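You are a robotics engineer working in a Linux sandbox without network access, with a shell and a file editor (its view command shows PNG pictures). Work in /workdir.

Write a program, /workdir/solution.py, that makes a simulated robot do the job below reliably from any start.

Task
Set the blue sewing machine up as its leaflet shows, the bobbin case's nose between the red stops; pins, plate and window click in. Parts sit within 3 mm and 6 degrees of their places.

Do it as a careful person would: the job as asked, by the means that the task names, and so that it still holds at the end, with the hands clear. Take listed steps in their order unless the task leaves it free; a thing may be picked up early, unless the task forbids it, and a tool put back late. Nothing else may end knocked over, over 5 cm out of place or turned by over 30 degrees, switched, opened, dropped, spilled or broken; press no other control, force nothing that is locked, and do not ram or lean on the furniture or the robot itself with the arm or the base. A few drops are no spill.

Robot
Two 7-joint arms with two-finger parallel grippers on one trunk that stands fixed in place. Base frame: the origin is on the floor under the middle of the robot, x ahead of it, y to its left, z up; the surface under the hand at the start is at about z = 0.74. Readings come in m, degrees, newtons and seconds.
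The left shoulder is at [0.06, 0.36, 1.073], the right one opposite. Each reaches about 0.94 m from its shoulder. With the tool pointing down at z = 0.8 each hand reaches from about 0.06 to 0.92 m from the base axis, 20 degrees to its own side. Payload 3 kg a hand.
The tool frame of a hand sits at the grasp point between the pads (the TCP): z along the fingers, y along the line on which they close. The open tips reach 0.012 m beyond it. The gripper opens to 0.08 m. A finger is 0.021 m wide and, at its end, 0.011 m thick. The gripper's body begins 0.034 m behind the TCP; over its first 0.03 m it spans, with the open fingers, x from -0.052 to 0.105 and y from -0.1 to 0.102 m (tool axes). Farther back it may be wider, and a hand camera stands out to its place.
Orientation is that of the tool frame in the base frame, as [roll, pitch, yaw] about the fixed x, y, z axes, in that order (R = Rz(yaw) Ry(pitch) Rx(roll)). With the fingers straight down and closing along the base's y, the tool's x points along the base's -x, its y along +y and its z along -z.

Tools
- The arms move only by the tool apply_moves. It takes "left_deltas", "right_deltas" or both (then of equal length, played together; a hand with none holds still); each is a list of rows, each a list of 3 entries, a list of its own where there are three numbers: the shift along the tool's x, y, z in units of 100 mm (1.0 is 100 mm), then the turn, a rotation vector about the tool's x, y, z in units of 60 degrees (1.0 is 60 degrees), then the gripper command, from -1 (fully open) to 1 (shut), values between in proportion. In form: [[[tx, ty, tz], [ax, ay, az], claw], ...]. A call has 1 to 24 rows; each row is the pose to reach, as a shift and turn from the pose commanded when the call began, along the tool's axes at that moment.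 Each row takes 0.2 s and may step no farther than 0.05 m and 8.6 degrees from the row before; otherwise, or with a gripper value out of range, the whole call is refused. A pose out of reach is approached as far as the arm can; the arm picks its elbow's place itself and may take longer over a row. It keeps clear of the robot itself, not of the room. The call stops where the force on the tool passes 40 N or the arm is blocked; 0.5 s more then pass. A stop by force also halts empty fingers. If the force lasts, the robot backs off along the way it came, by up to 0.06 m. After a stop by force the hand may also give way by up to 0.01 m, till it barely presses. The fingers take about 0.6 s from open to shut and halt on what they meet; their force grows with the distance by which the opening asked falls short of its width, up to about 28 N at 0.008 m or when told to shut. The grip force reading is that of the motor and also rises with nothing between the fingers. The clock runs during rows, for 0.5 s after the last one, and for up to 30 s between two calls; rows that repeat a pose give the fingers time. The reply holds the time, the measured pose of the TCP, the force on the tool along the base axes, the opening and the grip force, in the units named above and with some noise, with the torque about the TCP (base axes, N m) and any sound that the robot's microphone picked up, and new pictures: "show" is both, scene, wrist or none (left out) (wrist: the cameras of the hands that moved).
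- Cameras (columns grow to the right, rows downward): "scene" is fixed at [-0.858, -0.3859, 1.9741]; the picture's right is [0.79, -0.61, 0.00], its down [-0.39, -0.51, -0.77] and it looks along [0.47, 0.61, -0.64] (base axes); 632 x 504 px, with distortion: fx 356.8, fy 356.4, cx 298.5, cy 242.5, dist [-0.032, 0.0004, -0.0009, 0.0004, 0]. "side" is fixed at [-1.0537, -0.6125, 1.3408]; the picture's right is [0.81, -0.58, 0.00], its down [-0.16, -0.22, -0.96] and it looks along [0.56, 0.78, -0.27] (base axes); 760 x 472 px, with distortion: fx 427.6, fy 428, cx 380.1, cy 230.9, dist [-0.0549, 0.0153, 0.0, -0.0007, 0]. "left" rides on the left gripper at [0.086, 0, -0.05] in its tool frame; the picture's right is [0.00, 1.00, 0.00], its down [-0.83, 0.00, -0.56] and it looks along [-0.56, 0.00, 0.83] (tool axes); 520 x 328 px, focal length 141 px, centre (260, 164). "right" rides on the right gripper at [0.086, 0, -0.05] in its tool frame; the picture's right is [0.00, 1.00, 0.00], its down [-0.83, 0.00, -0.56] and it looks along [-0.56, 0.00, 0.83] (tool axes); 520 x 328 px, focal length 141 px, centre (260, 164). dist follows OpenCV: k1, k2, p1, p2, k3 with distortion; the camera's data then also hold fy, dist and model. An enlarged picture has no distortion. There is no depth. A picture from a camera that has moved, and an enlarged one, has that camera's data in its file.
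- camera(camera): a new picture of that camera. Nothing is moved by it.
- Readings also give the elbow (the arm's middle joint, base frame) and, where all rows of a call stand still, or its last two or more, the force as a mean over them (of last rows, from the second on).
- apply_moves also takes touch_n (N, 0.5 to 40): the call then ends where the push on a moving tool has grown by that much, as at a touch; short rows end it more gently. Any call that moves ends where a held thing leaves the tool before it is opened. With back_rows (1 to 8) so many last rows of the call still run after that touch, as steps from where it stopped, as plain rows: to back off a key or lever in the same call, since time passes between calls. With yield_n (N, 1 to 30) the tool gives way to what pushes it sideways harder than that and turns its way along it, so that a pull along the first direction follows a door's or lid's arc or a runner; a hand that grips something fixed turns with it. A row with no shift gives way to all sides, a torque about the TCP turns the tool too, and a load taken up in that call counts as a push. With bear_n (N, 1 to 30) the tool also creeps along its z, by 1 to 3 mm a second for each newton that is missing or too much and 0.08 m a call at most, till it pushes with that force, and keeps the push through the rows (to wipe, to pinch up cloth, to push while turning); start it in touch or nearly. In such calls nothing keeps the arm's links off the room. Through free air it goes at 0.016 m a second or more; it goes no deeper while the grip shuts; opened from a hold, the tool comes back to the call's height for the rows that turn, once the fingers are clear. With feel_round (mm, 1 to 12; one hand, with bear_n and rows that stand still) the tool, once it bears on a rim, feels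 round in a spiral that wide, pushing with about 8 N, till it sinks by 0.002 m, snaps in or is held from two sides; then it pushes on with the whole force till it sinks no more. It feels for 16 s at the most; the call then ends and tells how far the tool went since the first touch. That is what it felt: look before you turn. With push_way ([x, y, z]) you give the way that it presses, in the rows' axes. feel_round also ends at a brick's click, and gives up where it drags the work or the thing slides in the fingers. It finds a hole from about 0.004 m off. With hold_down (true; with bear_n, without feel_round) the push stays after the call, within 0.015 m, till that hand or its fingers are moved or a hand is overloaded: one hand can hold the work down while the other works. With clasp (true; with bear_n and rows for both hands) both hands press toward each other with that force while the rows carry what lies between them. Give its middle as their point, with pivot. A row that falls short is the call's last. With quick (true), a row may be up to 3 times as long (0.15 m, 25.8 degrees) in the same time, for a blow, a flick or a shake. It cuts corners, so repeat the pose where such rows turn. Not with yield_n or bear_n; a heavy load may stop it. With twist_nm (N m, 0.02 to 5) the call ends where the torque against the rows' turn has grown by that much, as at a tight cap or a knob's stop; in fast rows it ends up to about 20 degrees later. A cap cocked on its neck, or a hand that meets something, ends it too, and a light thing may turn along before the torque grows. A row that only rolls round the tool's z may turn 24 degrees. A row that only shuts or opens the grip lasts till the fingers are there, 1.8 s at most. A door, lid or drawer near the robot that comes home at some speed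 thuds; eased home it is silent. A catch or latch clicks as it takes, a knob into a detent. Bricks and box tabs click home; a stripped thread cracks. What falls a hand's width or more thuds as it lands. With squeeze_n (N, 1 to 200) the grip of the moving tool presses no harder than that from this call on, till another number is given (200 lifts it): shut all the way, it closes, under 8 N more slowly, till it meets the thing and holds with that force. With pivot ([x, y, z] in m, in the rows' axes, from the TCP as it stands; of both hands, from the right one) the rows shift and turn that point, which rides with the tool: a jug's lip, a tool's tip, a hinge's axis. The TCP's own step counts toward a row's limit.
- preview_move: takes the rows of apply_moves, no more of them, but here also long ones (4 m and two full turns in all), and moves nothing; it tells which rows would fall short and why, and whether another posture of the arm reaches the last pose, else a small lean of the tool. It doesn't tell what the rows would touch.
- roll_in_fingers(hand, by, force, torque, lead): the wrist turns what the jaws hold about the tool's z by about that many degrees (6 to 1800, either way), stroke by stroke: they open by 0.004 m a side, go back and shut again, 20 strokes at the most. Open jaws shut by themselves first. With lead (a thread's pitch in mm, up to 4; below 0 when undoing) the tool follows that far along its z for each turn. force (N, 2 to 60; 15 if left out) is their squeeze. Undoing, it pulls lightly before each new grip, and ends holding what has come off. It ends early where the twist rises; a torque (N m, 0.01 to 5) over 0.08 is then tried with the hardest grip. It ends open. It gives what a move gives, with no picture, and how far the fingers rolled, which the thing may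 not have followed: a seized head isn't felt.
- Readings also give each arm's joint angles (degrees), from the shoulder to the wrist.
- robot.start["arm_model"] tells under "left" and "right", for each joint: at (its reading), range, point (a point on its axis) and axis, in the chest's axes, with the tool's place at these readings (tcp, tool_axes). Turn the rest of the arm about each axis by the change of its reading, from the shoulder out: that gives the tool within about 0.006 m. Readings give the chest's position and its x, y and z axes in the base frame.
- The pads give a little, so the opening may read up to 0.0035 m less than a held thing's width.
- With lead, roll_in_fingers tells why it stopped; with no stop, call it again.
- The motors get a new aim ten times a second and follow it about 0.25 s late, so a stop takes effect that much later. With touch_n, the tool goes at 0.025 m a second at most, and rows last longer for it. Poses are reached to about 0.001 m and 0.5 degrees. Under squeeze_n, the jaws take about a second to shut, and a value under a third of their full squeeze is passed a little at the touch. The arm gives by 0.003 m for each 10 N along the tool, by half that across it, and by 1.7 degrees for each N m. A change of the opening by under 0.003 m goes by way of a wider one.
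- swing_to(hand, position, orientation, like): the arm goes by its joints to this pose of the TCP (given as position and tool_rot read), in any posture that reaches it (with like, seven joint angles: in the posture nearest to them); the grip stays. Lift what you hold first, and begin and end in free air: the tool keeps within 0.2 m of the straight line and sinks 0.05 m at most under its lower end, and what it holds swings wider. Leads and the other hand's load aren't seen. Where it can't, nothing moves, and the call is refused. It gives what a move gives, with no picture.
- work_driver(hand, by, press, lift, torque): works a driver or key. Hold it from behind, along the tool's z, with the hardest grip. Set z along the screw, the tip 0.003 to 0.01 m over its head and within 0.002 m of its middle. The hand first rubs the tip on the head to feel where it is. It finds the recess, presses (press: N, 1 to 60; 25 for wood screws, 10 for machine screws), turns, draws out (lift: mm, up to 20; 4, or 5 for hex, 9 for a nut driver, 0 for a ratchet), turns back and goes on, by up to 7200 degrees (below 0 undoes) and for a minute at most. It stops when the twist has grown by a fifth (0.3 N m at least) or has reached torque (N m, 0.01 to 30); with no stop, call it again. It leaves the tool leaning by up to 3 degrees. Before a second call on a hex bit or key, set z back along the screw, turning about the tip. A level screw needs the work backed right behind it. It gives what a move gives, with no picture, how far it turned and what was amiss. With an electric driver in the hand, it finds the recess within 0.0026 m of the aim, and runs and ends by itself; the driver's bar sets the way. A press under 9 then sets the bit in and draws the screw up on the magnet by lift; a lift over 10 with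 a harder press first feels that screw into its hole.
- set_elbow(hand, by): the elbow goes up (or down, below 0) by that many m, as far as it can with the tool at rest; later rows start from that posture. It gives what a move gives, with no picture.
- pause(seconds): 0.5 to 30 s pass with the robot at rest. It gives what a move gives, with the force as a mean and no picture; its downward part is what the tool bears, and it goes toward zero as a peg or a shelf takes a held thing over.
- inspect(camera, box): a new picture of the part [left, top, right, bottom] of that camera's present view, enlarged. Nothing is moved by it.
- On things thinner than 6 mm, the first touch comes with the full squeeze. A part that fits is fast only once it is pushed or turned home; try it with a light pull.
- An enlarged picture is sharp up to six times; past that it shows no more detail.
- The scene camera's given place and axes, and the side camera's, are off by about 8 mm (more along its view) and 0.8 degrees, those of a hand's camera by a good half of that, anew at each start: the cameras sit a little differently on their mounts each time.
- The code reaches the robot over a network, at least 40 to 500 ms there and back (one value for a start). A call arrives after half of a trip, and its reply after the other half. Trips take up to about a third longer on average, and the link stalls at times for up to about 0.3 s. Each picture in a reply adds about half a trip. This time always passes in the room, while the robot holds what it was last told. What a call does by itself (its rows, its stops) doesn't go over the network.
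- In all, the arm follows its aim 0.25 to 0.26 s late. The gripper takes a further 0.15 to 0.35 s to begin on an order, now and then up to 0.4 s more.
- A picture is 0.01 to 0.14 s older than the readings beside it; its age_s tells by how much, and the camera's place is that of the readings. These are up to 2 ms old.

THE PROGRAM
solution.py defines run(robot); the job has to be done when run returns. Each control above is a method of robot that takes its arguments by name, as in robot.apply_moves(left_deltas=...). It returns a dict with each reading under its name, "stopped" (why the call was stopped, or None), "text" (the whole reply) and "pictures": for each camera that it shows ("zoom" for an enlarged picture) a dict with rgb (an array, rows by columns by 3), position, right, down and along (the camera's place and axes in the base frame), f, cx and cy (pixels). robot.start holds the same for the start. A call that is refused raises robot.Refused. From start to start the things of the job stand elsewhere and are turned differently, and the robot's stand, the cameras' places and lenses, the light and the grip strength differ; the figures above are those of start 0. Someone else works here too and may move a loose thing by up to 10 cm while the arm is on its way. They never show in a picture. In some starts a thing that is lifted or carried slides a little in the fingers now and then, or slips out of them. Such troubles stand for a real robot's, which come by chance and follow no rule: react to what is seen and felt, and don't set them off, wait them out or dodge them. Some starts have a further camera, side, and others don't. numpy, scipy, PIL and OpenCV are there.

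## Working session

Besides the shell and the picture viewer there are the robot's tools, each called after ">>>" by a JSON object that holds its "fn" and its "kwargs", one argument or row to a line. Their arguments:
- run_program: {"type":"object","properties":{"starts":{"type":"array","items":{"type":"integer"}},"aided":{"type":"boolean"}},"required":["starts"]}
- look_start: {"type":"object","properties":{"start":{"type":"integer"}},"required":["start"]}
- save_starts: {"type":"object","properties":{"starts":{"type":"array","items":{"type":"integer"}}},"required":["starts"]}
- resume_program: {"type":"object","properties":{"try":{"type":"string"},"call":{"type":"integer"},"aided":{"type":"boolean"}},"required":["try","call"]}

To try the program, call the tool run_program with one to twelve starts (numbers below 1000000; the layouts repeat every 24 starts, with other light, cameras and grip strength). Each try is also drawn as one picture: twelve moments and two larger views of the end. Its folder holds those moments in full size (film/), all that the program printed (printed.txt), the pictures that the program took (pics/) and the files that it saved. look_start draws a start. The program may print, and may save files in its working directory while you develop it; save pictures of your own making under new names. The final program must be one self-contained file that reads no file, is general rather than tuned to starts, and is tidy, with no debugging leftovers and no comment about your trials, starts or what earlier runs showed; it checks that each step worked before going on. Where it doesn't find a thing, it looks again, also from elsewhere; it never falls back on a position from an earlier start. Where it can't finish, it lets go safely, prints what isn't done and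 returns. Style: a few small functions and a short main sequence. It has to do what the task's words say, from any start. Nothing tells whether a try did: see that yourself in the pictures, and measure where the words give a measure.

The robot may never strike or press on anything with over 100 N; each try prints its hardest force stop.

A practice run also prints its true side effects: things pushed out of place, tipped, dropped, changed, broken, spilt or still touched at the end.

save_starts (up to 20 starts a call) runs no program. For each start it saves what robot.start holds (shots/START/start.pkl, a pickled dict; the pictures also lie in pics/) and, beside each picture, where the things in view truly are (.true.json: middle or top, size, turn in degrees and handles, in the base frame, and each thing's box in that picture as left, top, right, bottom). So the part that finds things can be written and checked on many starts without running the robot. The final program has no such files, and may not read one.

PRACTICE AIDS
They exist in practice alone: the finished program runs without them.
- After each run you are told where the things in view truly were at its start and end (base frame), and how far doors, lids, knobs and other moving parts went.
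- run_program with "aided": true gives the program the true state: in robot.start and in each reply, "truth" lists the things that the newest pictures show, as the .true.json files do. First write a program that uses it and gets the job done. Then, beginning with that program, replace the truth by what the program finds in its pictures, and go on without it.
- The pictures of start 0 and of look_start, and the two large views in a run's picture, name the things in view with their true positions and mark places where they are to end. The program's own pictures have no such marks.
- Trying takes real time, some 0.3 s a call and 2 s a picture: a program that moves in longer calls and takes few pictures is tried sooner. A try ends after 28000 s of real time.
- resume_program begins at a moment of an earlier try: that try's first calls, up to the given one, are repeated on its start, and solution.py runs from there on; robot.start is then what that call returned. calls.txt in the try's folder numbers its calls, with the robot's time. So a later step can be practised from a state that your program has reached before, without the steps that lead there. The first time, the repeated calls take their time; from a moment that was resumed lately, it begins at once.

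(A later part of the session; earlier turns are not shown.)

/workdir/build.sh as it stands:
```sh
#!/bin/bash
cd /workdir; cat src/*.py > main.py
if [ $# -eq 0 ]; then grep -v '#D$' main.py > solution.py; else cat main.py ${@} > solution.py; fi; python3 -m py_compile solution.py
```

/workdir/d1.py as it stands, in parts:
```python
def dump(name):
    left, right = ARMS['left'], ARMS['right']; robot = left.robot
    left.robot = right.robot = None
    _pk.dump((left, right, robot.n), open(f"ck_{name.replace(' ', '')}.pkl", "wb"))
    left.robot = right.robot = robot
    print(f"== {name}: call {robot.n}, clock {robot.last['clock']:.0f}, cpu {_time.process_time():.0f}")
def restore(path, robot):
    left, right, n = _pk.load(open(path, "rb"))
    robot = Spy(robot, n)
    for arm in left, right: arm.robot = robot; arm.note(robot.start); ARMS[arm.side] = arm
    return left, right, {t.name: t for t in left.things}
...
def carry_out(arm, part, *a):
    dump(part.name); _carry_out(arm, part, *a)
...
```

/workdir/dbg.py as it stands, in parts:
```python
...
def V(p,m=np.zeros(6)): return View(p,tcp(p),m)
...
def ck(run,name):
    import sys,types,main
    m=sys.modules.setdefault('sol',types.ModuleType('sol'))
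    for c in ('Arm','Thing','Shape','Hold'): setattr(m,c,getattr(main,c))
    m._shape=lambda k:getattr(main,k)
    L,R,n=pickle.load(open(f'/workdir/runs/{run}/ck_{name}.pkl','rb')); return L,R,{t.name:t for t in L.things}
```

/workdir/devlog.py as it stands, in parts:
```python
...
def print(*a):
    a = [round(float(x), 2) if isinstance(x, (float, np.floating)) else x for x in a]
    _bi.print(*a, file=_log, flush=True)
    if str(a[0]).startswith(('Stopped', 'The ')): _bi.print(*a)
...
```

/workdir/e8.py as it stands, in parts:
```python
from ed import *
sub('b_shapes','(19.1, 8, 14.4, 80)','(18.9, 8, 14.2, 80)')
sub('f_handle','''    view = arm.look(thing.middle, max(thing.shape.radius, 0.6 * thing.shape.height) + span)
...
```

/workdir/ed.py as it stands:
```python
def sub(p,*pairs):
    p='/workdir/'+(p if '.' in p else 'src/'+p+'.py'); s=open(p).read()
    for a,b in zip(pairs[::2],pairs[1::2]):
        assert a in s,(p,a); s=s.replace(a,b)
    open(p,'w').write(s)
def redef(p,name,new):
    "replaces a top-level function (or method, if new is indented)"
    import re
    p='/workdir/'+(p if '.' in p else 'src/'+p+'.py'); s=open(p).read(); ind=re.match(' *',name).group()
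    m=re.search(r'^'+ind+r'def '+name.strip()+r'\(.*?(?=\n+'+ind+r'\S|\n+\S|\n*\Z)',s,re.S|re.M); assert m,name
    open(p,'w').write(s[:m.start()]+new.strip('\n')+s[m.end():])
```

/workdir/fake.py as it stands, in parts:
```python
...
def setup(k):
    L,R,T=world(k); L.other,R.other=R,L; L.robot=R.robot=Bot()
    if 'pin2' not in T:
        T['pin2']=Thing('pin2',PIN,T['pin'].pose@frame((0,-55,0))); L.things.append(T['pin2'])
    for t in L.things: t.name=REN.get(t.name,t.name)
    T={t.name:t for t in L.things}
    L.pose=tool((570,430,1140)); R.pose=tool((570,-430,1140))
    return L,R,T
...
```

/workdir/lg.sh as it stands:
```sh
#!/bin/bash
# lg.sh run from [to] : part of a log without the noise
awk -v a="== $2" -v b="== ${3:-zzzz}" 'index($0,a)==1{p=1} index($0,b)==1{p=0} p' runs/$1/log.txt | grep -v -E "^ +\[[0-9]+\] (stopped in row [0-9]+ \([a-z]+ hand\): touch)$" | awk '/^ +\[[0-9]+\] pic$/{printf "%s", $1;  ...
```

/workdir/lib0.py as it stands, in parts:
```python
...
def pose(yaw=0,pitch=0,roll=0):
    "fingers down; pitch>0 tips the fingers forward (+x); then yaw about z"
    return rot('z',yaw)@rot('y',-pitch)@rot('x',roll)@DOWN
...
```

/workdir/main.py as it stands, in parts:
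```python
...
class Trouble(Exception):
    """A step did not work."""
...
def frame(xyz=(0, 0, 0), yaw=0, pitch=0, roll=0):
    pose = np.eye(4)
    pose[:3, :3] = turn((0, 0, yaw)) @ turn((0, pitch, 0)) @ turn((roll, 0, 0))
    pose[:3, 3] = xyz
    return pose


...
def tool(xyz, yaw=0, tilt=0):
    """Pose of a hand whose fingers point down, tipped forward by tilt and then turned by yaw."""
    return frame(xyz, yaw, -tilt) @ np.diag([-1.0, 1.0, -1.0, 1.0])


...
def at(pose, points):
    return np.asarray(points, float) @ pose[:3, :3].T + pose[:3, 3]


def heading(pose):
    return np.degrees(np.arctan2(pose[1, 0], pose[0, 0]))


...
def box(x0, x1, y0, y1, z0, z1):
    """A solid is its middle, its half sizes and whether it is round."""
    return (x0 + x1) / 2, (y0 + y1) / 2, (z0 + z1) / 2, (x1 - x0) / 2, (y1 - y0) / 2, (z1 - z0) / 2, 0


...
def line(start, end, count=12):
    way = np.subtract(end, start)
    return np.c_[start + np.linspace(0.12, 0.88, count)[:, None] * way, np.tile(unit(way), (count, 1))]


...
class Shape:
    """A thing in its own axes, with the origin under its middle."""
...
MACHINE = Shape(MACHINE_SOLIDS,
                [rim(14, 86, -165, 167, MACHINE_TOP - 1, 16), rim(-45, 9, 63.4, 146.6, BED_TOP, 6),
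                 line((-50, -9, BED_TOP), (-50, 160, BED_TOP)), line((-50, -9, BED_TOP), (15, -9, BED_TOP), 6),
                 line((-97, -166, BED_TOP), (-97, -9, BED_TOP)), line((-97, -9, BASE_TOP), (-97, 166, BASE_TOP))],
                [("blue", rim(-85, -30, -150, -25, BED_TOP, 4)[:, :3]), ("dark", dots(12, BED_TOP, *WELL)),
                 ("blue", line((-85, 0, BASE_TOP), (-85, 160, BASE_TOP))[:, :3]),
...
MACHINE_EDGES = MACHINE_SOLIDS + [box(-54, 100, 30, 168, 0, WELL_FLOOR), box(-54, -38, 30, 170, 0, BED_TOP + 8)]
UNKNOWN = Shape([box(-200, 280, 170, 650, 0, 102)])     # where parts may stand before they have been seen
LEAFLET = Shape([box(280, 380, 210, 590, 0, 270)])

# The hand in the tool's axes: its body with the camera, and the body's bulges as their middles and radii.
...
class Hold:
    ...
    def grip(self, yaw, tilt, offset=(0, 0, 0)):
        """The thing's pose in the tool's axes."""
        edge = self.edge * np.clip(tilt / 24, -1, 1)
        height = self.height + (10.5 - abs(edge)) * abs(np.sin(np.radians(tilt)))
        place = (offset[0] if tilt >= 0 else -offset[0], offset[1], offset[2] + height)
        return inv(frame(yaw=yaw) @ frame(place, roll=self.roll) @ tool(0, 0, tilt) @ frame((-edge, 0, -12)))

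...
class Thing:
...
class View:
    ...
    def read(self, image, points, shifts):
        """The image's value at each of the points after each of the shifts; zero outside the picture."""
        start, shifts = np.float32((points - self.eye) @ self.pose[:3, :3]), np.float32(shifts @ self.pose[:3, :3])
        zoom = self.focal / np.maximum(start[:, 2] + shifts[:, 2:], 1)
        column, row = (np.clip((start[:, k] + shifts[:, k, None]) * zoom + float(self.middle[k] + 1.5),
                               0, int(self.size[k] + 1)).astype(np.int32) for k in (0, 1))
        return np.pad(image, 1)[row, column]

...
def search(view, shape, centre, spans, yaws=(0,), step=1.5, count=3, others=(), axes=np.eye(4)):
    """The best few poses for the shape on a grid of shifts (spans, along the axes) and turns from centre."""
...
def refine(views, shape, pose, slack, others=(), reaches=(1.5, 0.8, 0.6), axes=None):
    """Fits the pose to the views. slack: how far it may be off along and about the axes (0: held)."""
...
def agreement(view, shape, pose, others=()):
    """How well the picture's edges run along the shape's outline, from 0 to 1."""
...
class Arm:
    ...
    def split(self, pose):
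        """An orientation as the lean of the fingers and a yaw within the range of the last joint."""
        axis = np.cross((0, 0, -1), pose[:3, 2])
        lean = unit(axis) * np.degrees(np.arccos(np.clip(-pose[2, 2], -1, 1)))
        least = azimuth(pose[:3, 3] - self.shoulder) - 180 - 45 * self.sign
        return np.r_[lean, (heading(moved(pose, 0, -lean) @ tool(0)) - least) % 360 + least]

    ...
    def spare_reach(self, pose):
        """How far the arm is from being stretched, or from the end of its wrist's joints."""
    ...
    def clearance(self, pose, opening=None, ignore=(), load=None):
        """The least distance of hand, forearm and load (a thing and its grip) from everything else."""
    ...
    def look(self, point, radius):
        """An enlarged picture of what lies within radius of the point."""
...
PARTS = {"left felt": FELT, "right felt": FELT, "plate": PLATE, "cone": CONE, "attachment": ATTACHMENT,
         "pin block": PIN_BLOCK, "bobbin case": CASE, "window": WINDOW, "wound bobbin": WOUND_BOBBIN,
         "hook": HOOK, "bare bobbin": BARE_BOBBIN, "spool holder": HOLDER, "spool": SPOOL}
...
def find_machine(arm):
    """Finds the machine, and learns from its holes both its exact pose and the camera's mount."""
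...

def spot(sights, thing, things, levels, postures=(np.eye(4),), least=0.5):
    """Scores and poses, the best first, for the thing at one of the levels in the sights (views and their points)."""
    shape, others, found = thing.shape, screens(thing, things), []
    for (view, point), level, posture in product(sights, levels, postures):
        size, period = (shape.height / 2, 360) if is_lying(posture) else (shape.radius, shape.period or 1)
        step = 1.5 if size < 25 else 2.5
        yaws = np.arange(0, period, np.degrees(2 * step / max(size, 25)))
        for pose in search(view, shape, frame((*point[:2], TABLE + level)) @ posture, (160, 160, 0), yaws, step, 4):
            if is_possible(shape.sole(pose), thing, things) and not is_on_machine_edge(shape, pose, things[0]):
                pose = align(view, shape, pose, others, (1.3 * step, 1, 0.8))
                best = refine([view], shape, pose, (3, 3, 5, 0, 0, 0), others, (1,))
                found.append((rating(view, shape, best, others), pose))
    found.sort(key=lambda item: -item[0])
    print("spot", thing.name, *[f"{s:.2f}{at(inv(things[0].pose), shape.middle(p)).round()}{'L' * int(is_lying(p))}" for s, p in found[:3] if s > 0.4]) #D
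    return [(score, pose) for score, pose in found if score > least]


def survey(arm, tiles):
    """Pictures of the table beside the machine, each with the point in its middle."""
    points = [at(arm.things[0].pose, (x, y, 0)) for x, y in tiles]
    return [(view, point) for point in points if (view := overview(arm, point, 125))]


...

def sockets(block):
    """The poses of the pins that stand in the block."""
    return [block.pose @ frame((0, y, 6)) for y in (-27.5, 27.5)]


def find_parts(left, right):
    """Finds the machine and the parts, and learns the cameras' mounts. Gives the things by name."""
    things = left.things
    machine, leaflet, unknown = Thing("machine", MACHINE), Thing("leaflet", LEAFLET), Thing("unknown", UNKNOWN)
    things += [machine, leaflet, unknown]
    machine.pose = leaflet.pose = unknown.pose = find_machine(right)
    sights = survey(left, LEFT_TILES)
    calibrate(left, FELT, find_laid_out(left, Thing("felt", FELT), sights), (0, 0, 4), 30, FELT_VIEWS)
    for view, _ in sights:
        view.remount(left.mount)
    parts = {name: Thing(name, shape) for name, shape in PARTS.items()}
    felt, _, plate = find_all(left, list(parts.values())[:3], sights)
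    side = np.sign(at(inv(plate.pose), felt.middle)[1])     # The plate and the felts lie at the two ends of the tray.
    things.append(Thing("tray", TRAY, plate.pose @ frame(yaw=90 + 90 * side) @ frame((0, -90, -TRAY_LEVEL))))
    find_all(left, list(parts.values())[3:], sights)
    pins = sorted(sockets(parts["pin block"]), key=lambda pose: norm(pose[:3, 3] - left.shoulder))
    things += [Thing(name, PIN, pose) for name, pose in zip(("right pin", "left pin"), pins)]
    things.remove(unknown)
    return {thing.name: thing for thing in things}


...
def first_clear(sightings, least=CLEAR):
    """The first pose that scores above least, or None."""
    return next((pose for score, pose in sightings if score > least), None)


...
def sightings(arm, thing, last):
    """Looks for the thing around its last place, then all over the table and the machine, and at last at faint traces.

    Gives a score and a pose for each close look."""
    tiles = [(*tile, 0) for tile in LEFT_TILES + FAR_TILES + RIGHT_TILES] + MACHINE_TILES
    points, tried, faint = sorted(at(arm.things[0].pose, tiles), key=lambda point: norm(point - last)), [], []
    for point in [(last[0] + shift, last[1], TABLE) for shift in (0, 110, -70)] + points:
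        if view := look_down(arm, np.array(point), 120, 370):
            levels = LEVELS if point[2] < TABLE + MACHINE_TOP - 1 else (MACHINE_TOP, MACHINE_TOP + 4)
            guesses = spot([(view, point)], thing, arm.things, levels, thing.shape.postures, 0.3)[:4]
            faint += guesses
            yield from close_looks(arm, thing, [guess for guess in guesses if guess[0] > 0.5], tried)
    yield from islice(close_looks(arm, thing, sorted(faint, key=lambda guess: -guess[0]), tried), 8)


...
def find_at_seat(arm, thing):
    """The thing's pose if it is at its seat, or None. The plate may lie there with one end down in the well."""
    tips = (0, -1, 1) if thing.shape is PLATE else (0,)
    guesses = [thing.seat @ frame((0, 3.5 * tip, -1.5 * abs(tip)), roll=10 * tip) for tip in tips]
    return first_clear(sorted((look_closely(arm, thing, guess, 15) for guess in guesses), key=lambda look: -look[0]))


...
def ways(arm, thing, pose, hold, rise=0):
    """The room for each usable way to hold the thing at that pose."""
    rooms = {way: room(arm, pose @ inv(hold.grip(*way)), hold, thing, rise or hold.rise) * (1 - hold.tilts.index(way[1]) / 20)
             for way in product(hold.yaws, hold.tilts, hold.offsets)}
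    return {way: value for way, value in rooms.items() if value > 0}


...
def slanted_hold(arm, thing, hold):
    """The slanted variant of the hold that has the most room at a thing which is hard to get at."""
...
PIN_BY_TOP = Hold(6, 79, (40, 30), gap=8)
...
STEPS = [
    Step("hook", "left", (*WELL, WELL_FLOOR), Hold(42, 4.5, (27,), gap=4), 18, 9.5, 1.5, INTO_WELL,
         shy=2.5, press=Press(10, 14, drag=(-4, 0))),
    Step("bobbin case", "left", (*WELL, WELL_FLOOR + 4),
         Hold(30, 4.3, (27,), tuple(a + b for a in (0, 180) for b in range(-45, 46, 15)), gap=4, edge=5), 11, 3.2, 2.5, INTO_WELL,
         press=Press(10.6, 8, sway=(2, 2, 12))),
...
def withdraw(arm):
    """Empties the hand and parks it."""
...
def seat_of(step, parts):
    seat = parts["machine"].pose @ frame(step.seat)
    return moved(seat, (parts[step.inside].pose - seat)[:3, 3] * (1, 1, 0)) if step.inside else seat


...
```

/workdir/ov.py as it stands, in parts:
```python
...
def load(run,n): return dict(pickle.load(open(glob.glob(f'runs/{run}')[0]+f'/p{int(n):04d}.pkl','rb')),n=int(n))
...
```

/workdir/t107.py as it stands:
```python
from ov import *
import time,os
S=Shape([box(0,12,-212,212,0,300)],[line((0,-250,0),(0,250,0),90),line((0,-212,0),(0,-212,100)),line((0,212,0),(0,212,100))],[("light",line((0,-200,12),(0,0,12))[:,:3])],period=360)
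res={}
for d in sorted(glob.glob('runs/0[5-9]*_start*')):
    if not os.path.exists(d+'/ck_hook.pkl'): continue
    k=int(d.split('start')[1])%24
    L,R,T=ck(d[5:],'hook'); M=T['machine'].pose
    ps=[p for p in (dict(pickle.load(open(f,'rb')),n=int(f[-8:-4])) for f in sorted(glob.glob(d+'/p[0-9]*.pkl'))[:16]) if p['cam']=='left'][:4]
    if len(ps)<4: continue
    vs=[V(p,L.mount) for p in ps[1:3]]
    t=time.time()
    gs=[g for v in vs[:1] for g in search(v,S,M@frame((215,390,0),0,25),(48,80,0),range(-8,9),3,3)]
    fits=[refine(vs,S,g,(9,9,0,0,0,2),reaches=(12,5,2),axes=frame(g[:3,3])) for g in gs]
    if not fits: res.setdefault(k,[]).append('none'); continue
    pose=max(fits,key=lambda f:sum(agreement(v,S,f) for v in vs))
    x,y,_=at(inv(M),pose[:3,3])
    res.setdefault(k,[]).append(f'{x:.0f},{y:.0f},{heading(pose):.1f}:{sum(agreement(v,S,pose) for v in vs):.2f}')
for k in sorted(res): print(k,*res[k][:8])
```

```bash
cd /workdir && sed -i 's/212/210/g; s/frame((215,390,0),0,25)/frame((215,390,5),0,30)/; s/x,y,_=/x,y,_=/' t107.py && python3 t107.py; for d in runs/0[4-9]*_start{1,25,49,145,193,17,41,113,209,10}; do [ -f $d/log.txt ] && echo $d $(awk '/== attachment/,/== (push|right pin)/' $d/log.txt | grep -E "way|touch|Trying" | head -3 | cut -c1-70); done 2>/dev/null
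```

```text
0 229,381,0.1:0.85 229,369,0.0:0.81
1 189,416,3.5:1.28 189,417,3.6:1.24 191,415,3.7:1.23 190,416,3.6:1.27
2 230,382,0.0:0.67
3 221,361,-1.8:1.07
4 193,423,-4.1:1.13 192,425,-3.9:1.16 192,423,-3.9:1.12
5 226,411,-0.6:1.17 225,379,-0.3:1.06
6 212,332,-1.4:1.00
7 213,361,2.4:1.11 212,361,2.6:1.15
8 211,359,0.6:1.00
9 230,384,-0.0:0.81 229,391,-0.2:1.08
10 181,353,0.4:1.09
11 229,348,0.1:0.94
12 229,360,0.0:0.66 229,381,-0.1:0.96 230,378,-0.1:1.11 229,359,0.0:0.94 229,391,0.2:1.14
13 206,342,4.4:1.15 206,342,4.5:1.17
14 230,391,0.0:0.99 230,381,-0.0:0.65 228,377,-0.2:0.77
15 209,421,-0.5:1.14
16 212,367,-2.5:1.12 212,368,-2.8:1.09 213,368,-2.5:1.11 212,367,-2.4:1.09
17 230,374,-0.0:0.72 229,376,0.0:0.78 228,376,-0.3:0.75
18 231,392,0.1:1.00 229,388,0.0:1.02 230,369,-0.1:0.81
19 215,378,-0.6:0.89
20 214,345,0.8:1.12
21 229,391,0.1:0.88 229,401,0.0:0.75 230,399,-0.0:0.80
22 220,371,-1.7:1.10 220,360,-1.9:1.07
23 223,377,-1.3:0.90 224,388,-1.3:0.93 225,388,-0.9:0.85
runs/050_start25
runs/053_start49 left way (270, 0, (30, 0, 0)) 12.0 (270, 0, (30, 0, 0)) 12 [218] stopped in row 11 (left hand): touch
runs/060_start145 left way (270, 0, (30, 0, 0)) 12.0 (270, 0, (30, 0, 0)) 12 [268] stopped in row 9 (left hand): touch
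runs/068_start193 left way (270, 0, (30, 0, 0)) 12.0 (270, 0, (30, 0, 0)) 12 [198] stopped in row 10 (left hand): touch Trying again: the fingers met something above the attachment.
runs/050_start41
runs/058_start113 left way (270, -15, (40, 0, 0)) 5.9 (270, -15, (40, 0, 0)) 10.8 [213] stopped in row 4 (left hand): touch left way (270, 0, (30, 0, 0)) 12.0 (270, 0, (30, 0, 0)) 12
runs/068_start209 left way (270, 40, (30, 0, 0)) 8.9 (270, 40, (30, 0, 0)) 9.0 [213] stopped in row 6 (left hand): touch Trying again: the fingers met something above the attachment.
runs/062_start10
```

```bash
cd /workdir && cp -r src src_068 && cat ed.py && python3 - <<'E'
from ed import *
sub('b_shapes','''UNKNOWN = Shape([box(-200, 280, 170, 650, 0, 102)])     # where parts may stand before they have been seen
LEAFLET = Shape([box(280, 380, 210, 590, 0, 270)])
''','''# Where the parts and the leaflet may stand before they have been seen.
UNKNOWN = Shape([box(-200, 280, 170, 650, 0, 102), box(260, 380, 150, 640, 0, 270)])
LEAFLET = Shape([box(0, 100, -210, 210, 0, 300)],
                [line((0, -260, 0), (0, 260, 0), 50), *(line((0, y, 0), (0, y, 70), 20) for y in (-210, 210))],
                [("light", line((0, -200, 12), (0, 0, 12))[:, :3])], period=360)
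LEAFLET_LEAN = 30
''')
sub('e_find','''def sockets(block):''','''def find_leaflet(arm, sights):
    """The pose of the leaflet, which leans behind the parts. If the sights don't show it, looks there."""
    middle = arm.things[0].pose @ frame((215, 390, 5), 0, LEAFLET_LEAN)
    for tiles in ((), [(170, 250)], [(170, 400), (120, 180)]):
        views = [view for view, _ in sights + survey(arm, tiles)]
        guesses = [guess for view in views for guess in search(view, LEAFLET, middle, (54, 90, 0), range(-8, 9), 3)]
        fits = (refine(views, LEAFLET, guess, (9, 9, 0, 0, 0, 2), reaches=(12, 5, 2), axes=frame(guess[:3, 3]))
                for guess in guesses)
        rated = [(sum(agreement(view, LEAFLET, fit) for view in views), fit) for fit in fits]
        print("  leaflet", *[f"{s:.2f}{at(inv(arm.things[0].pose), p[:3, 3]).round()}{heading(p):.1f}" for s, p in sorted(rated, key=lambda item: -item[0])[:3]]) #D
        if (pose := first_clear(sorted(rated, key=lambda item: -item[0]), 0.5)) is not None:
            return pose
    raise Trouble("the leaflet was not found")


def sockets(block):''')
sub('e_find','''    machine, leaflet, unknown = Thing("machine", MACHINE), Thing("leaflet", LEAFLET), Thing("unknown", UNKNOWN)
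    things += [machine, leaflet, unknown]
    machine.pose = leaflet.pose = unknown.pose = find_machine(right)
''','''    machine, unknown = Thing("machine", MACHINE), Thing("unknown", UNKNOWN)
    things += [machine, unknown]
    machine.pose = unknown.pose = find_machine(right)
''')
sub('e_find','''    parts = {name: Thing(name, shape) for name, shape in PARTS.items()}
''','''    things.append(Thing("leaflet", LEAFLET, find_leaflet(left, sights)))
    parts = {name: Thing(name, shape) for name, shape in PARTS.items()}
''')
E
./build.sh devlog.py d1.py
cat > t108.py <<'E'
from ov import *
import time,os,main
main.survey=lambda *a:[]
out=[]
main.print=lambda *a: out.append(' '.join(map(str,a[1:])))
res={};poses={}
for d in sorted(glob.glob('runs/0[5-9]*_start*')):
    if not os.path.exists(d+'/ck_hook.pkl'): continue
    k=int(d.split('start')[1])%24
    L,R,T=ck(d[5:],'hook'); M=T['machine'].pose
    ps=[p for p in (dict(pickle.load(open(f,'rb')),n=int(f[-8:-4])) for f in sorted(glob.glob(d+'/p[0-9]*.pkl'))[:16]) if p['cam']=='left'][:4]
    if len(ps)<4: continue
    t=time.time()
    try: pose=find_leaflet(L,[(V(p,L.mount),0) for p in ps]); poses[d]=pose
    except Trouble: print('none',d)
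    res.setdefault(k,[]).append(' '.join(out[-1].split(']')[0].split())+' '+out[-1].split(']')[1].split()[0]+'|')
print(time.time()-t)
for k in sorted(res): print(k,*res[k][:6])
pickle.dump(poses,open('leaflets.pkl','wb'))
E
python3 t108.py
```

```text
def sub(p,*pairs):
    p='/workdir/'+(p if '.' in p else 'src/'+p+'.py'); s=open(p).read()
    for a,b in zip(pairs[::2],pairs[1::2]):
        assert a in s,(p,a); s=s.replace(a,b)
    open(p,'w').write(s)
def redef(p,name,new):
    "replaces a top-level function (or method, if new is indented)"
    import re
    p='/workdir/'+(p if '.' in p else 'src/'+p+'.py'); s=open(p).read(); ind=re.match(' *',name).group()
    m=re.search(r'^'+ind+r'def '+name.strip()+r'\(.*?(?=\n+'+ind+r'\S|\n+\S|\n*\Z)',s,re.S|re.M); assert m,name
    open(p,'w').write(s[:m.start()]+new.strip('\n')+s[m.end():])
none runs/060_start146
0.651583194732666
0 0.67[229. 400. 5. 0.1| 0.64[229. 400. 5. 0.0|
1 1.19[189. 416. 5. 3.5| 1.16[189. 416. 5. 3.6| 1.15[191. 417. 5. 3.7| 1.17[190. 416. 5. 3.6|
2 0.49[230. 399. 5. 0.0|
3 0.77[222. 393. 5. -1.8|
4 1.05[193. 423. 5. -3.9| 1.06[192. 423. 5. -3.9| 1.03[192. 423. 5. -3.9|
5 0.94[226. 420. 5. -0.6| 0.96[225. 420. 5. -0.4|
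6 0.84[212. 332. 5. -1.4|
7 0.92[213. 375. 5. 2.4| 0.99[211. 375. 5. 2.6|
8 0.83[211. 384. 5. 0.6|
9 0.64[230. 400. 5. -0.0| 0.86[229. 400. 5. -0.2|
10 1.05[181. 354. 5. 0.4|
11 0.81[229. 400. 5. 0.1|
12 0.53[229. 400. 5. 0.1| 0.74[229. 400. 5. -0.0| 0.89[230. 399. 5. -0.1| 0.78[229. 401. 5. 0.0| 0.91[229. 400. 5. 0.2|
13 0.99[206. 342. 5. 4.4| 0.98[206. 342. 5. 4.5|
14 0.81[230. 400. 5. 0.0| 0.52[230. 401. 5. -0.0| 0.59[228. 419. 5. -0.2|
15 0.97[209. 423. 5. -0.5|
16 0.92[212. 367. 5. -2.5| 0.88[212. 368. 5. -2.8| 0.91[213. 368. 5. -2.5| 0.81[212. 367. 5. -2.4|
17 0.67[230. 399. 5. -0.1| 0.72[229. 400. 5. 0.0| 0.67[228. 401. 5. -0.3|
18 0.80[231. 399. 5. 0.1| 0.87[229. 401. 5. 0.0| 0.70[230. 400. 5. -0.1|
19 0.75[216. 403. 5. -0.1|
20 0.95[214. 371. 5. 0.7|
21 0.76[229. 399. 5. 0.1| 0.61[229. 401. 5. 0.0| 0.66[230. 399. 5. -0.0|
22 0.89[220. 380. 5. -1.8| 0.91[221. 380. 5. -1.9|
23 0.78[224. 401. 5. -1.3| 0.80[224. 401. 5. -1.3| 0.73[225. 401. 5. -0.9|
```

```bash
cd /workdir && python3 - <<'E'
from ed import *
redef('e_find','find_leaflet','''
def find_leaflet(arm, sights):
    """The pose of the leaflet, which leans behind the parts. If the sights don't show it well, adds some."""
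    middle = arm.things[0].pose @ frame((215, 390, 5), 0, LEAFLET_LEAN)
    for tiles, least in (((), 0.6), ([(150, 240)], 0.5), ([(160, 400), (130, 180)], 0.3)):
        sights += survey(arm, tiles)
        views = [view for view, _ in sights]
        guesses = (guess for view in views for guess in search(view, LEAFLET, middle, (54, 90, 0), range(-8, 9), 3))
        fits = (refine(views, LEAFLET, guess, (9, 9, 0, 0, 0, 2), reaches=(12, 5, 2), axes=frame(guess[:3, 3]))
                for guess in guesses)
        rated = sorted(((sum(agreement(view, LEAFLET, fit) for view in views), fit) for fit in fits), key=by_score)
        print("  leaflet", *[f"{s:.2f}{at(inv(arm.things[0].pose), p[:3, 3]).round()}{heading(p):.1f}" for s, p in rated[:3]]) #D
        if (pose := first_clear(rated, least)) is not None:
            return pose
    raise Trouble("the leaflet was not found")
''')
sub('e_find','''def spot(sights,''','''def by_score(sighting):
    """Sorts pairs of a score and a pose so that the best come first."""
    return -sighting[0]


def spot(sights,''',
'found.sort(key=lambda item: -item[0])','found.sort(key=by_score)',
'key=lambda guess: -guess[0])','key=by_score)','key=lambda look: -look[0])','key=by_score)')
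E
./build.sh devlog.py d1.py; cat fake.py; tail -5 fake.out | cut -c1-250
```

```text
"planner-only dry runs: fake.py layouts..."
from sim import *
import sys,time,os
from multiprocessing import Pool
REN={'case':'bobbin case','wound':'wound bobbin','bare':'bare bobbin','holder':'spool holder','felt':'left felt','felt2':'right felt','pin':'left pin','pin2':'right pin','block':'pin block'}
class Bot:
    start=S0
    def preview_move(s,**k): return {'text':''}
    def swing_to(s,**k): return None
LOG=[]; OUT=[]
def play(self,poses,**o):
    for P in poses:
        if self.held:
            M=self.things[0].pose; a=self.pose[:3,3]; LOG.append((norm(P[:3,3]-a),*at(inv(M),(P@self.grip)[:3,3])))
        self.pose=P
    if self.held: self.held.pose=self.pose@self.grip
    self.width=max(self.opening,self.held.w if self.held else 0)
def close_on(arm,thing,hold,grip): arm.opening=0; thing.w=arm.width=hold.width-1; arm.held,arm.grip=thing,inv(arm.pose)@thing.pose
def finish(arm,part,step,seat,clicks):
    part.pose=seat; how=step.press
    if how:
        arm.other.park(); arm.opening=how.opening; tips = frame((-10.5 * min(how.tilt / 15, 1), 0, -12)); home=tool(at(seat, (0, 0, how.height)), how.yaw, how.tilt) @ tips
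        arm.reach(moved(home,(-3,0,20))); g=min(arm.clearance(raised(home,u),how.opening,[part]) for u in (0,10))
        if g<1.5: OUT.append(f'press{g:.1f}')
    if part.shape is CASE and not face(arm,part,arm.pose): OUT.append('noface')
_note=Arm.note
def note(self,r):
    if r is None: self.pose=tool((570,430*self.sign,TABLE+400)); OUT.append('swing')
    else: _note(self,r)
def find_again(arm,thing): raise Trouble('again')
Arm.play=play; Arm.note=note; Arm.is_twisted=lambda s:False
main.measure=lambda *a:None; Arm.look=lambda *a:None; main.close_on=close_on; main.finish=finish; main.look_at=lambda *a:None; main.check_grip=lambda *a:None; main.find_again=find_again
def pr(*a):
    if len(a)>2 and str(a[2])=='way': OUT.append(f'{a[1][0]}{a[3][0]}/{a[3][1]:.0f}:{a[4]:.0f}')
    if 'shove' in str(a[0]): OUT.append(f'S{a[1]:.0f}{a[2].round().astype(int).tolist()}')
    if str(a[0]).startswith('Trying'): OUT.append('!!'+a[0][13:])
main.print=pr
def setup(k):
    L,R,T=world(k); L.other,R.other=R,L; L.robot=R.robot=Bot()
    if 'pin2' not in T:
        T['pin2']=Thing('pin2',PIN,T['pin'].pose@frame((0,-55,0))); L.things.append(T['pin2'])
    for t in L.things: t.name=REN.get(t.name,t.name)
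    T={t.name:t for t in L.things}
    L.pose=tool((570,430,1140)); R.pose=tool((570,-430,1140))
    return L,R,T
def one(k):
    L,R,T=setup(k); lines=[]; t0=time.process_time()
    LOG.clear(); OUT.clear(); main.clear_well(L,T['cone'])
    if OUT: lines.append('clear '+' '.join(OUT)+str(at(inv(T['machine'].pose),T['cone'].middle).round()))
    for st in STEPS:
        if st.name=='right pin':
            LOG.clear(); OUT.clear()
            try: main.push_out(R,T['spool'],T['cone'])
            except Trouble as e:
                OUT.append('FAIL '+str(e))
                for a in L,R: a.held=None; a.pose=tool((570,430*a.sign,1140))
            if OUT: lines.append('push '+' '.join(OUT)+str(at(inv(T['machine'].pose),T['spool'].middle).round()))
        if os.environ.get('ONLY') and st.name not in os.environ['ONLY'].split(','):
            T[st.name].pose=T['machine'].pose@frame(st.seat); continue
        LOG.clear(); OUT.clear(); seat=T['machine'].pose@frame(st.seat)
        try: main.carry_out(L if st.side=='left' else R,T[st.name],st,seat)
        except Trouble as e:
            OUT.append('FAIL'); T[st.name].pose=seat
            for a in L,R: a.held=None; a.pose=tool((570,430*a.sign,1140))
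        g=np.array(LOG) if LOG else np.zeros((1,4))
        if os.environ.get('ALL') or any(o[0] not in 'lr' or float(o.split(':')[1])<3 for o in OUT) or len(OUT)>(1 if st.side=='left' else 2): lines.append(f"{st.name[-9:]:9s} len {g[:,0].sum():4.0f} high {g[g[:,3]>130,0].sum():4.0f} zmax {g[:,3].max():3.0f} xmin {g[:,1].min():4.0f} "+' '.join(OUT))
    return f'-- {k} cpu {time.process_time()-t0:.0f}\n'+'\n'.join(lines)
if __name__=='__main__':
    with Pool(2) as P:
        for r in P.imap(one,[int(a) for a in sys.argv[1:]]): print(r)
push l60/0:12 r90/-15:12 S4[170, -8, -2, 35] S3[177, -15, -1, 37] S3[181, -14, -1, 37] S1[178, -23, -2, 46] S2[181, -24, 6, 45] S-3[180, -28, 6, 50] S-0[181, -27, 6, 49] S1[184, -26, 6, 50] S1[178, -25, 4, 47] S-4[180, -29, 5, 50] S-1[178, -28, 5, 50
spool     len  969 high  619 zmax 337 xmin  -70 l90/45:2 r105/-35:12
-- 16 cpu 87
clear l75/0:12[-150.  210.   48.]
push r0/-15:12 S7[140, -10, -10, 30] S9[148, -18, -9, 29] S9[157, -6, 2, 29] S11[172, -12, 5, 27] S12[189, -9, 8, 27] S11[185, -15, 6, 27][ 95. 197.  28.]
```

```bash
cd /workdir && sed -i 's/main.measure=lambda \*a:None/main.measure=lambda *a:(0,None)/; s/print(r)$/print(r,flush=True)/' fake.py && time ONLY="attachment,right pin,left pin,spool,cone" timeout 570 python3 fake.py 1 17 2 23 10 4 0 3 6 13 15 11 14 21 16 7 > fake.out 2>&1; cut -c1-200 fake.out
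```

```text
-- 1 cpu 96
ttachment len  723 high    0 zmax  52 xmin -144 l270/-1:12 l270/0:12
push r345/-15:10 S7[102, -7, -24, 31] S0[116, -18, -25, 46] S6[116, -15, -24, 32] S8[125, -12, -19, 30] S7[140, -22, -19, 31] S12[160, -9, 1, 27] S12[172, -15, 2, 27][102. 195.  28.]
-- 17 cpu 70
ttachment len  747 high    0 zmax  52 xmin -150 l270/27:9 l270/0:12
push l30/0:12 r90/-15:12 S9[147, -16, -11, 29] S12[161, -11, 5, 27] S12[179, -6, 10, 27] S12[185, -17, 7, 27][ 95. 197.  28.]
multiprocessing.pool.RemoteTraceback: 
"""
Traceback (most recent call last):
  File "/workdir/fake.py", line 48, in one
    L,R,T=setup(k); lines=[]; t0=time.process_time()
          ~~~~~^^^
  File "/workdir/fake.py", line 44, in setup
    T['leaflet'].pose=[p for d,p in pickle.load(open('leaflets.pkl','rb')).items() if int(d.split('start')[1])%24==k][-1]
                      ~~~~~~~~~~~~~~~~~~~~~~~~~~~~~~~~~~~~~~~~~~~~~~~~~~~~~~~~~~~~~~~~~~~~~~~~~~~~~~~~~~~~~~~~~~~~~~~^^^^
IndexError: list index out of range
"""

The above exception was the direct cause of the following exception:

Traceback (most recent call last):
  File "/workdir/fake.py", line 71, in <module>
    for r in P.imap(one,[int(a) for a in sys.argv[1:]]): print(r,flush=True)
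             ~~~~~~^^^^^^^^^^^^^^^^^^^^^^^^^^^^^^^^^^^^
IndexError: list index out of range
real	1m36.517s
user	3m11.420s
sys	0m0.101s
```

```bash
cd /workdir && python3 - <<'E'
s=open('/workdir/fake.py').read()
s=s.replace("T['leaflet'].pose=[p for d,p in","T['leaflet'].pose=([T['machine'].pose@frame((230,400,5),0,30)]+[p for d,p in").replace("%24==k][-1]","%24==k])[-1]")
s=s.replace("if st.name=='right pin':","if st.name=='right pin' and not os.environ.get('NOPUSH'):")
open('/workdir/fake.py','w').write(s)
E
time NOPUSH=1 ONLY="attachment,right pin,left pin,cone" timeout 570 python3 fake.py 2 23 10 4 0 3 6 13 15 11 14 21 16 7 5 8 9 19 20 22 > fake.out 2>&1; cut -c1-200 fake.out | tr '\n' '|' | sed 's/|--/\n--/g'
```

```text
-- 2 cpu 12|
-- 23 cpu 24|ttachment len  767 high    0 zmax  94 xmin -150 l90/-0:12 l270/0:12
-- 10 cpu 12|
-- 4 cpu 12|
-- 0 cpu 12|
-- 3 cpu 11|
-- 6 cpu 20|ttachment len  801 high    0 zmax  58 xmin -136 l270/-1:12 l270/0:12
-- 13 cpu 15|ttachment len  794 high    0 zmax  76 xmin -148 l270/1:12 l270/0:12
-- 15 cpu 8|
-- 11 cpu 12|
-- 14 cpu 27|
-- 21 cpu 19|right pin len    0 high    0 zmax   0 xmin    0 !! neither hand can get at the right pin. FAIL
-- 16 cpu 15|clear l75/0:12[-150.  210.   48.]
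-- 7 cpu 7|
-- 5 cpu 7|
-- 8 cpu 12|ttachment len  788 high    0 zmax 118 xmin -125 l270/-0:12 l270/0:12
-- 9 cpu 16|
-- 19 cpu 8|
-- 20 cpu 8|
-- 22 cpu 11||
real	2m18.523s
user	4m27.750s
sys	0m0.090s
```

```bash
cd /workdir && for d in runs/0[5-9]*_start{21,45,93,117}; do [ -f $d/log.txt ] && echo $d $(awk '/== right pin/,/== left felt/' $d/log.txt | grep -E "way|Trying" | cut -c1-110); done 2>/dev/null
cat > t109.py <<'E'
from fake import *
L,R,T=setup(21); M=T['machine'].pose
for n in ('right pin','left pin','pin block'): print(n,at(inv(M),T[n].pose[:3,3]))
lf=T['leaflet'].pose; print(at(inv(M),lf[:3,3]))
T['attachment'].pose=M@frame(STEPS[5].seat)
for name in ('right pin','left pin'):
  for pose in (lf,None):
    T['leaflet'].pose=pose
    for arm in L,R:
        h=slanted_hold(arm,T[name],PIN_BY_TOP); w=ways(arm,T[name],T[name].pose,h)
        b=max(w,key=w.get) if w else None
        hand=T[name].pose@inv(h.grip(*(b or (h.yaws[0],h.tilts[0],h.offsets[0]))))
        keep=T['leaflet'].pose; T['leaflet'].pose=lf
        gaps={}
        for t in L.things:
            if t is not T[name]: gaps[t.name]=round(arm.clearance(hand,22,[o for o in L.things if o is not t]),1)
        T['leaflet'].pose=keep
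        print(name,pose is not None,arm.side,b and (b[0],round(b[1])),b and round(w[b],1),arm.split(hand).round(),round(arm.spare_reach(hand)),{k:float(v) for k,v in gaps.items() if v<15})
E
python3 t109.py
```

```text
runs/050_start45
runs/054_start93 Trying again: neither hand can get at the right pin. Trying again: neither hand can get at the right pin. Trying again: neither hand can get at the right pin. Trying again: neither hand can get at the right pin. Trying again: neither hand can get at the right pin.
runs/055_start117 left way (270, 40, (0, 0, 0)) 8.4 (270, 40, (0, 0, 0)) 8.4 left way (270, np.float64(73.59237222018865), (np.float64(2.6744875303678), np.float64(0.0), np.float64(0.0)
right pin [171. 177.   6.]
left pin [150. 228.   6.]
pin block [160.5 202.5   0. ]
[229.46 399.46   5.  ]
right pin True left None None [-53. -18.  -0. -71.] -3 {'machine': -4.5, 'left pin': -4.5}
right pin True right None None [  0.   1.   0. 157.] -1 {'machine': -1.7}
right pin False left None None [-53. -18.  -0. -71.] -3 {'machine': -4.5, 'left pin': -4.5}
right pin False right None None [  0.   1.   0. 157.] -1 {'machine': -1.7}
left pin True left (283, 50) 12.0 [-41. -28.  -0. -55.] 48 {'machine': 13.5}
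left pin True right (114, -70) 11.8 [-49. -50.  -0. 136.] 47 {'machine': 11.8}
left pin False left (283, 50) 12.0 [-41. -28.  -0. -55.] 48 {'machine': 13.5}
left pin False right (114, -70) 11.8 [-49. -50.  -0. 136.] 47 {'machine': 11.8}
```

```bash
cd /workdir && python3 - <<'E'
s=open('/workdir/fake.py').read()
s=s.replace("    L.pose=tool((570,430,1140)); R","    T['right pin'].pose,T['left pin'].pose=sorted((T['right pin'].pose,T['left pin'].pose),key=lambda p:norm(p[:3,3]-L.shoulder))\n    L.pose=tool((570,430,1140)); R")
open('/workdir/fake.py','w').write(s)
E
time ALL=1 NOPUSH=1 ONLY="right pin,left pin" timeout 570 python3 fake.py 21 14 2 0 3 1 4 12 16 17 18 15 > fake.out 2>&1; cut -c1-200 fake.out | sed 's/len.*xmin *[-0-9]*//' | tr '\n' '|' | sed 's/|--/\n--/g'
```

```text
-- 21 cpu 19|right pin  l270/40:8|left pin   l271/76:4
-- 14 cpu 15|right pin  l345/40:5|left pin   l324/67:5
-- 2 cpu 4|right pin  l0/40:12|left pin   l300/40:11
-- 0 cpu 4|right pin  l0/40:12|left pin   l300/40:12
-- 3 cpu 5|right pin  l240/40:12|left pin   l255/40:12
-- 1 cpu 5|right pin  l0/40:12|left pin   l0/40:12
-- 4 cpu 5|right pin  l0/40:12|left pin   l285/40:12
-- 12 cpu 4|right pin  l0/40:12|left pin   l0/40:12
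-- 16 cpu 10|clear l75/0:12[-150.  210.   48.]|right pin  l0/40:12|left pin   l285/40:12
-- 17 cpu 4|right pin  l0/40:12|left pin   l285/40:12
-- 18 cpu 5|right pin  l0/40:12|left pin   l270/40:12
-- 15 cpu 4|right pin  l0/40:12|left pin   l0/40:12|
real	0m43.412s
user	1m25.283s
sys	0m0.088s
```

```bash
cd /workdir && sed -n '206,209p' runs/068_start193/calls.txt && cat > r193.py <<'E'
def run(robot):
    left, right, T = restore("/workdir/runs/068_start193/ck_end.pkl", robot)
    T['leaflet'].pose = _pk.load(open('/workdir/leaflets.pkl', 'rb'))['runs/068_start193']
    T['attachment'].misses = 0
    try:
        step = STEPS[5]; carry_out(left, T[step.name], step, seat_of(step, T))
    except Trouble as trouble: print('Stopped:', trouble)
    withdraw(left); withdraw(right); dump('end')
E
./build.sh devlog.py d1.py r193.py
```

```text
206 321.0 s apply_moves
207 321.1 s inspect
208 321.7 s preview_move
209 325.2 s apply_moves
```

>>> {"fn": "resume_program", "kwargs": {
  "try": "068_start193",
  "call": 207
}}

```text
start 193: the program ran to its end; ended at 421 s after 57 calls; force stops 0; side effects: none; picture: runs/069_start193/film.png
truly, at the start (base frame, m): rotary hook middle [0.535, -0.05, 0.746], turned -23.0 degrees; bobbin case middle [0.6, 0.031, 0.746], turned -67.0 degrees; wound bobbin middle [0.553, 0.161, 0.746], turned -88.0 degrees; bare bobbin middle [0.573, 0.209, 0.746], turned -14.0 degrees; flat-bed attachment middle [0.787, 0.21, 0.766], turned -87.0 degrees; spool felt middle [0.693, 0.119, 0.755], turned -91.0 degrees; spool felt middle [0.692, 0.049, 0.755], turned -91.0 degrees; sewing cone middle [0.554, 0.288, 0.788], turned 160.0 degrees; thread spool middle [0.831, -0.129, 0.768], turned 31.0 degrees; spool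 holder middle [0.52, 0.104, 0.746], turned 60.0 degrees; hook plate middle [0.696, 0.254, 0.755], turned -91.0 degrees; bobbin window middle [0.694, 0.174, 0.758], turned -91.0 degrees; spool pin middle [0.772, 0.046, 0.793], turned -87.0 degrees; spool pin middle [0.775, -0.009, 0.793], turned -87.0 degrees; blue sewing machine stitch dial middle [0.665, -0.412, 0.875], turned to 0.0 degrees (shut 0.0, open 240.0); blue sewing machine middle [0.658, -0.3, 0.869], turned -90.0 degrees
truly, at the end (base frame, m): rotary hook middle [0.64, -0.195, 0.793], turned -24.0 degrees; bobbin case middle [0.645, -0.196, 0.797], turned -89.0 degrees; wound bobbin middle [0.64, -0.196, 0.804], turned -119.0 degrees; bare bobbin middle [0.573, 0.209, 0.746], turned -14.0 degrees; flat-bed attachment middle [0.585, -0.225, 0.786], turned -90.0 degrees; spool felt middle [0.693, 0.119, 0.755], turned -91.0 degrees; spool felt middle [0.692, 0.049, 0.755], turned -91.0 degrees; sewing cone middle [0.554, 0.288, 0.788], turned 160.0 degrees; thread spool middle [0.831, -0.129, 0.768], turned 31.0 degrees; spool holder middle [0.52, 0.104, 0.746], turned 60.0 degrees; hook plate middle [0.696, 0.254, 0.755], turned -91.0 degrees; bobbin window middle [0.694, 0.174, 0.758], turned -91.0 degrees; spool pin middle [0.772, 0.046, 0.793], turned -87.0 degrees; spool pin middle [0.775, -0.009, 0.793], turned -87.0 degrees; blue sewing machine handwheel middle [0.708, -0.474, 0.925], turned to 0.0 degrees (shut 0.0, open 360.0); blue sewing machine stitch dial middle [0.665, -0.412, 0.875], turned to 0.0 degrees (shut 0.0, open 240.0)
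truly, parts that move: blue sewing machine stitch dial turns from 0 (shut) to 240 (open) degrees: 0 at the start, 0 to 0 on the way, 0 at the end; blue sewing machine handwheel turns from 0 (shut) to 360 (open) degrees: 0 at the start, 0 to 0 on the way, 0 at the end
```

```bash
cd /workdir && grep -v pic$ runs/069_start193/log.txt | cut -c1-170; W=170 ./lg.sh 068_start204 push "right pin"; W=170 ./lg.sh 068_start204 spool cone
```

```text
== attachment: call 293, clock 319, cpu 0
  left way (270, np.float64(0.3134851873501354), (np.float64(30.000048529858116), np.float64(1.3575130895759457), np.float64(0.0))) 12.0 (270, np.float64(0.31348518735013
  measure attachment [ -1.19 -10.01   0.  ] -0.8 0.2
Trying again: the attachment is not where it should be.
spot attachment 0.96[129. 510.  26.] 0.56[128. 525.  26.] 0.54[126. 566.  26.]
  measure attachment [ 0.23 -0.27  0.  ] -0.0 0.94
  left way (270, np.float64(0.27123876125102697), (np.float64(30.000036331094126), np.float64(0.5273524478527882), np.float64(0.0))) 12.0 (270, np.float64(0.2712387612510
  measure attachment [ 0.6 -0.2  0. ] 0.1 0.73
  width 42.5
  held 42.5 agree 0.43 0.43 shift 0 [0. 0. 0.] [-0.  0. -0.]
   [317] stopped in row 6 (left hand): touch
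  put down [-0.3   0.08  0.12]
  left way (270, 0, (30, 0, 0)) 12.0 (270, 0, (30, 0, 0)) 12
  measure attachment [0.07 0.03 0.  ] 0.3 0.74
  width 41.4
  held 41.4 agree 0.63 0.63 shift 0 [0. 0. 0.] [-0. -0. -0.]
  lowered [0.43 0.03 5.53]
   [347] stopped in row 9 (left hand): touch
  pressed [-0.36 -0.04 -0.06] 2 [-0.02  0.    0.03]
== end: call 350, clock 421, cpu 19
== push: call 256, clock 451, cpu 68
  left way (0, 0, (0, 0, 0)) 12.0 (0, 0, (0, 0, 0)) 12.0
[259]  measure cone [0.07 0.16 0.  ] 0.0 0.96
  width 26.9
[268]  held 26.9 agree 0.63 0.86 shift 0 [0.13 0.19 0.42] [0.   0.22 0.  ]
  put down [0.51 0.47 0.43]
  right way (90, -15, (0, 0, 0)) 12.0 (0, -15, (0, 0, 0)) 12
[277]  measure cone [0.81 0.49 0.  ] 0.0 0.94
  width 26.0
[283]  held 26.0 agree 0.84 0.84 shift 0 [0. 0. 0.] [-0.  0.  0.]
  shove 5.94 [184.14  -9.39   7.44  32.07]
  shove 3.4 [175.49 -13.79   6.53  37.01]
[291]  measure spool [ 1.34 -1.38  0.  ] 0.0 0.92
  shove 3.83 [173.01 -13.46   6.28  35.92]
  shove 1.74 [178.87 -16.84   5.73  43.48]
[296]  measure spool [ 0.03 -0.24  0.  ] 0.0 0.89
  shove 2.1 [181.08 -15.24   5.64  41.53]
  shove -0.19 [174.47 -20.23   4.82  49.85]
  shove 1.26 [174.97 -19.14   5.29  47.47]
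[301]  measure spool [ 0.21 -0.15  0.  ] 0.0 0.88
  shove -13.48 [163.64  -6.01 -23.84  49.71]
[310]  held 25.9 agree 0.85 0.85 shift 0 [0. 0. 0.] [ 0.  0. -0.]
  put down [-0.68  0.23  0.2 ]
== spool: call 478, clock 986, cpu 195
  left way (266, np.float64(31.70727978868608), (np.float64(0.4964699217768004), np.float64(2.2234714710244408), np.float64(0.0))) 5.3 (326, np.float64(31.70727978868608)
[483]  measure spool [-0.06 -0.02  0.  ] -0.0 0.97
  width 27.6
[495]  held 25.8 agree -0.05 0.2 shift 0 [-0.12 -4.57  4.44] [-0.5  -0.73 -0.6 ]
  put down [-0.54  0.57  7.9 ]
  swing left 1 [89.9, 32.8, -111.1, 116.3, 30.7, 78.3, -31.5]
  right way (105, -35, (0, 0, 0)) 12.0 (180, -35, (0, 0, 0)) 12.0
[505]  measure spool [6.15 6.26 0.  ] 0.0 0.29
Trying again: the spool is not where it should be.
[510]spot spool 0.81[-114.  245.   14.]L 0.67[-118.  239.   14.]L 0.58[-56. 197.  20.]L
[513]  measure spool [0.91 0.59 0.  ] -0.0 0.84
  left way (180, -135, (3, 0, 0)) 1.5 (180, -135, (3, 0, 0)) 5.5
[516]  measure spool [-0.07  0.65  0.  ] 0.0 0.81
  width 26.4
[526]  held 26.4 agree 0.74 0.92 shift 0 [-0.38 -0.02 -0.35] [ 0.    1.19 -0.01]
  put down [ 0.24 -0.7  -0.21]
  left way (0, 90, (3, 0, 0)) 12.0 (345, 90, (3, 0, 0)) 4.2
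[534]  measure spool [ 0.48 -1.25  0.  ] -0.0 0.88
  width 25.7
[543]  held 25.7 agree 0.73 0.86 shift 0 [ 0.2   0.69 -0.59] [ 0.05  0.18 -0.  ]
  put down [0.2  0.05 0.03]
Trying again: neither hand can get at the spool.
[552]spot spool 0.80[-67. 288.  14.]L 0.54[-61. 294.  14.]L 0.54[-73. 281.  14.]L
[555]  measure spool [ 0.08 -0.45  0.  ] 0.0 0.86
  drag right [12.5  21.65  0.  ] (120, -10, (0, 0, 0)) 11.2 10.54
[567]spot spool 0.78[-61. 295.  14.]L 0.54[-52. 302.  14.]L 0.45[-67. 302.  14.]L
[570]  measure spool [41.33 39.49  0.  ] -0.0 0.87
  right way (15, 90, (3, 0, 0)) 5.2 (345, 90, (3, 0, 0)) 4.2
[576]  measure spool [0.3 0.8 0. ] -0.0 0.92
  width 27.1
[586]  held 26.9 agree 0.61 0.61 shift 0 [0. 0. 0.] [ 0. -0.  0.]
  put down [-0.34 -0.49  0.52]
  left way (180, -60, (3, 0, 0)) 1.4 (75, -60, (3, 0, 0)) 6.9
[595]  measure spool [-1.75  3.67  0.  ] 0.0 0.87
  width 26.1
[605]  held 26.1 agree 0.52 0.52 shift 0 [0. 0. 0.] [ 0.  0. -0.]
  put down [0.65 0.1  0.12]
  right way (105, -35, (0, 0, 0)) 12.0 (180, -35, (0, 0, 0)) 12.0
[614]  measure spool [ 0.26 -0.19  0.  ] 0.0 0.99
  width 27.9
[624]  held 27.9 agree 0.52 0.91 shift 0 [ 0.67  0.39 -0.01] [-0.   -0.14  0.  ]
  lowered [-0.23  0.55 -0.21]
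[634]  measure spool [-0.3   0.38  0.  ] -0.0 0.83
== spool holder: call 682, clock 1463, cpu 301
  right way (135, -35, (0, 0, 0)) 12.0 (180, -35, (0, 0, 0)) 10.7
[685]  measure spool holder [1.07 1.33 0.  ] 0.0 0.96
  width 14.5
[693]  held 14.5 agree 0.8 0.8 shift 0 [0. 0. 0.] [-0. -0. -0.]
  lowered [ 0.85 -0.36  0.3 ]
[703]  measure spool holder [ 1.02 -0.56  0.  ] -0.0 0.91
  swing right 1 [-49.4, -10.7, 38.7, 117.6, 7.4, 70.8, -13.7]
== end: call 707, clock 1512, cpu 304
```

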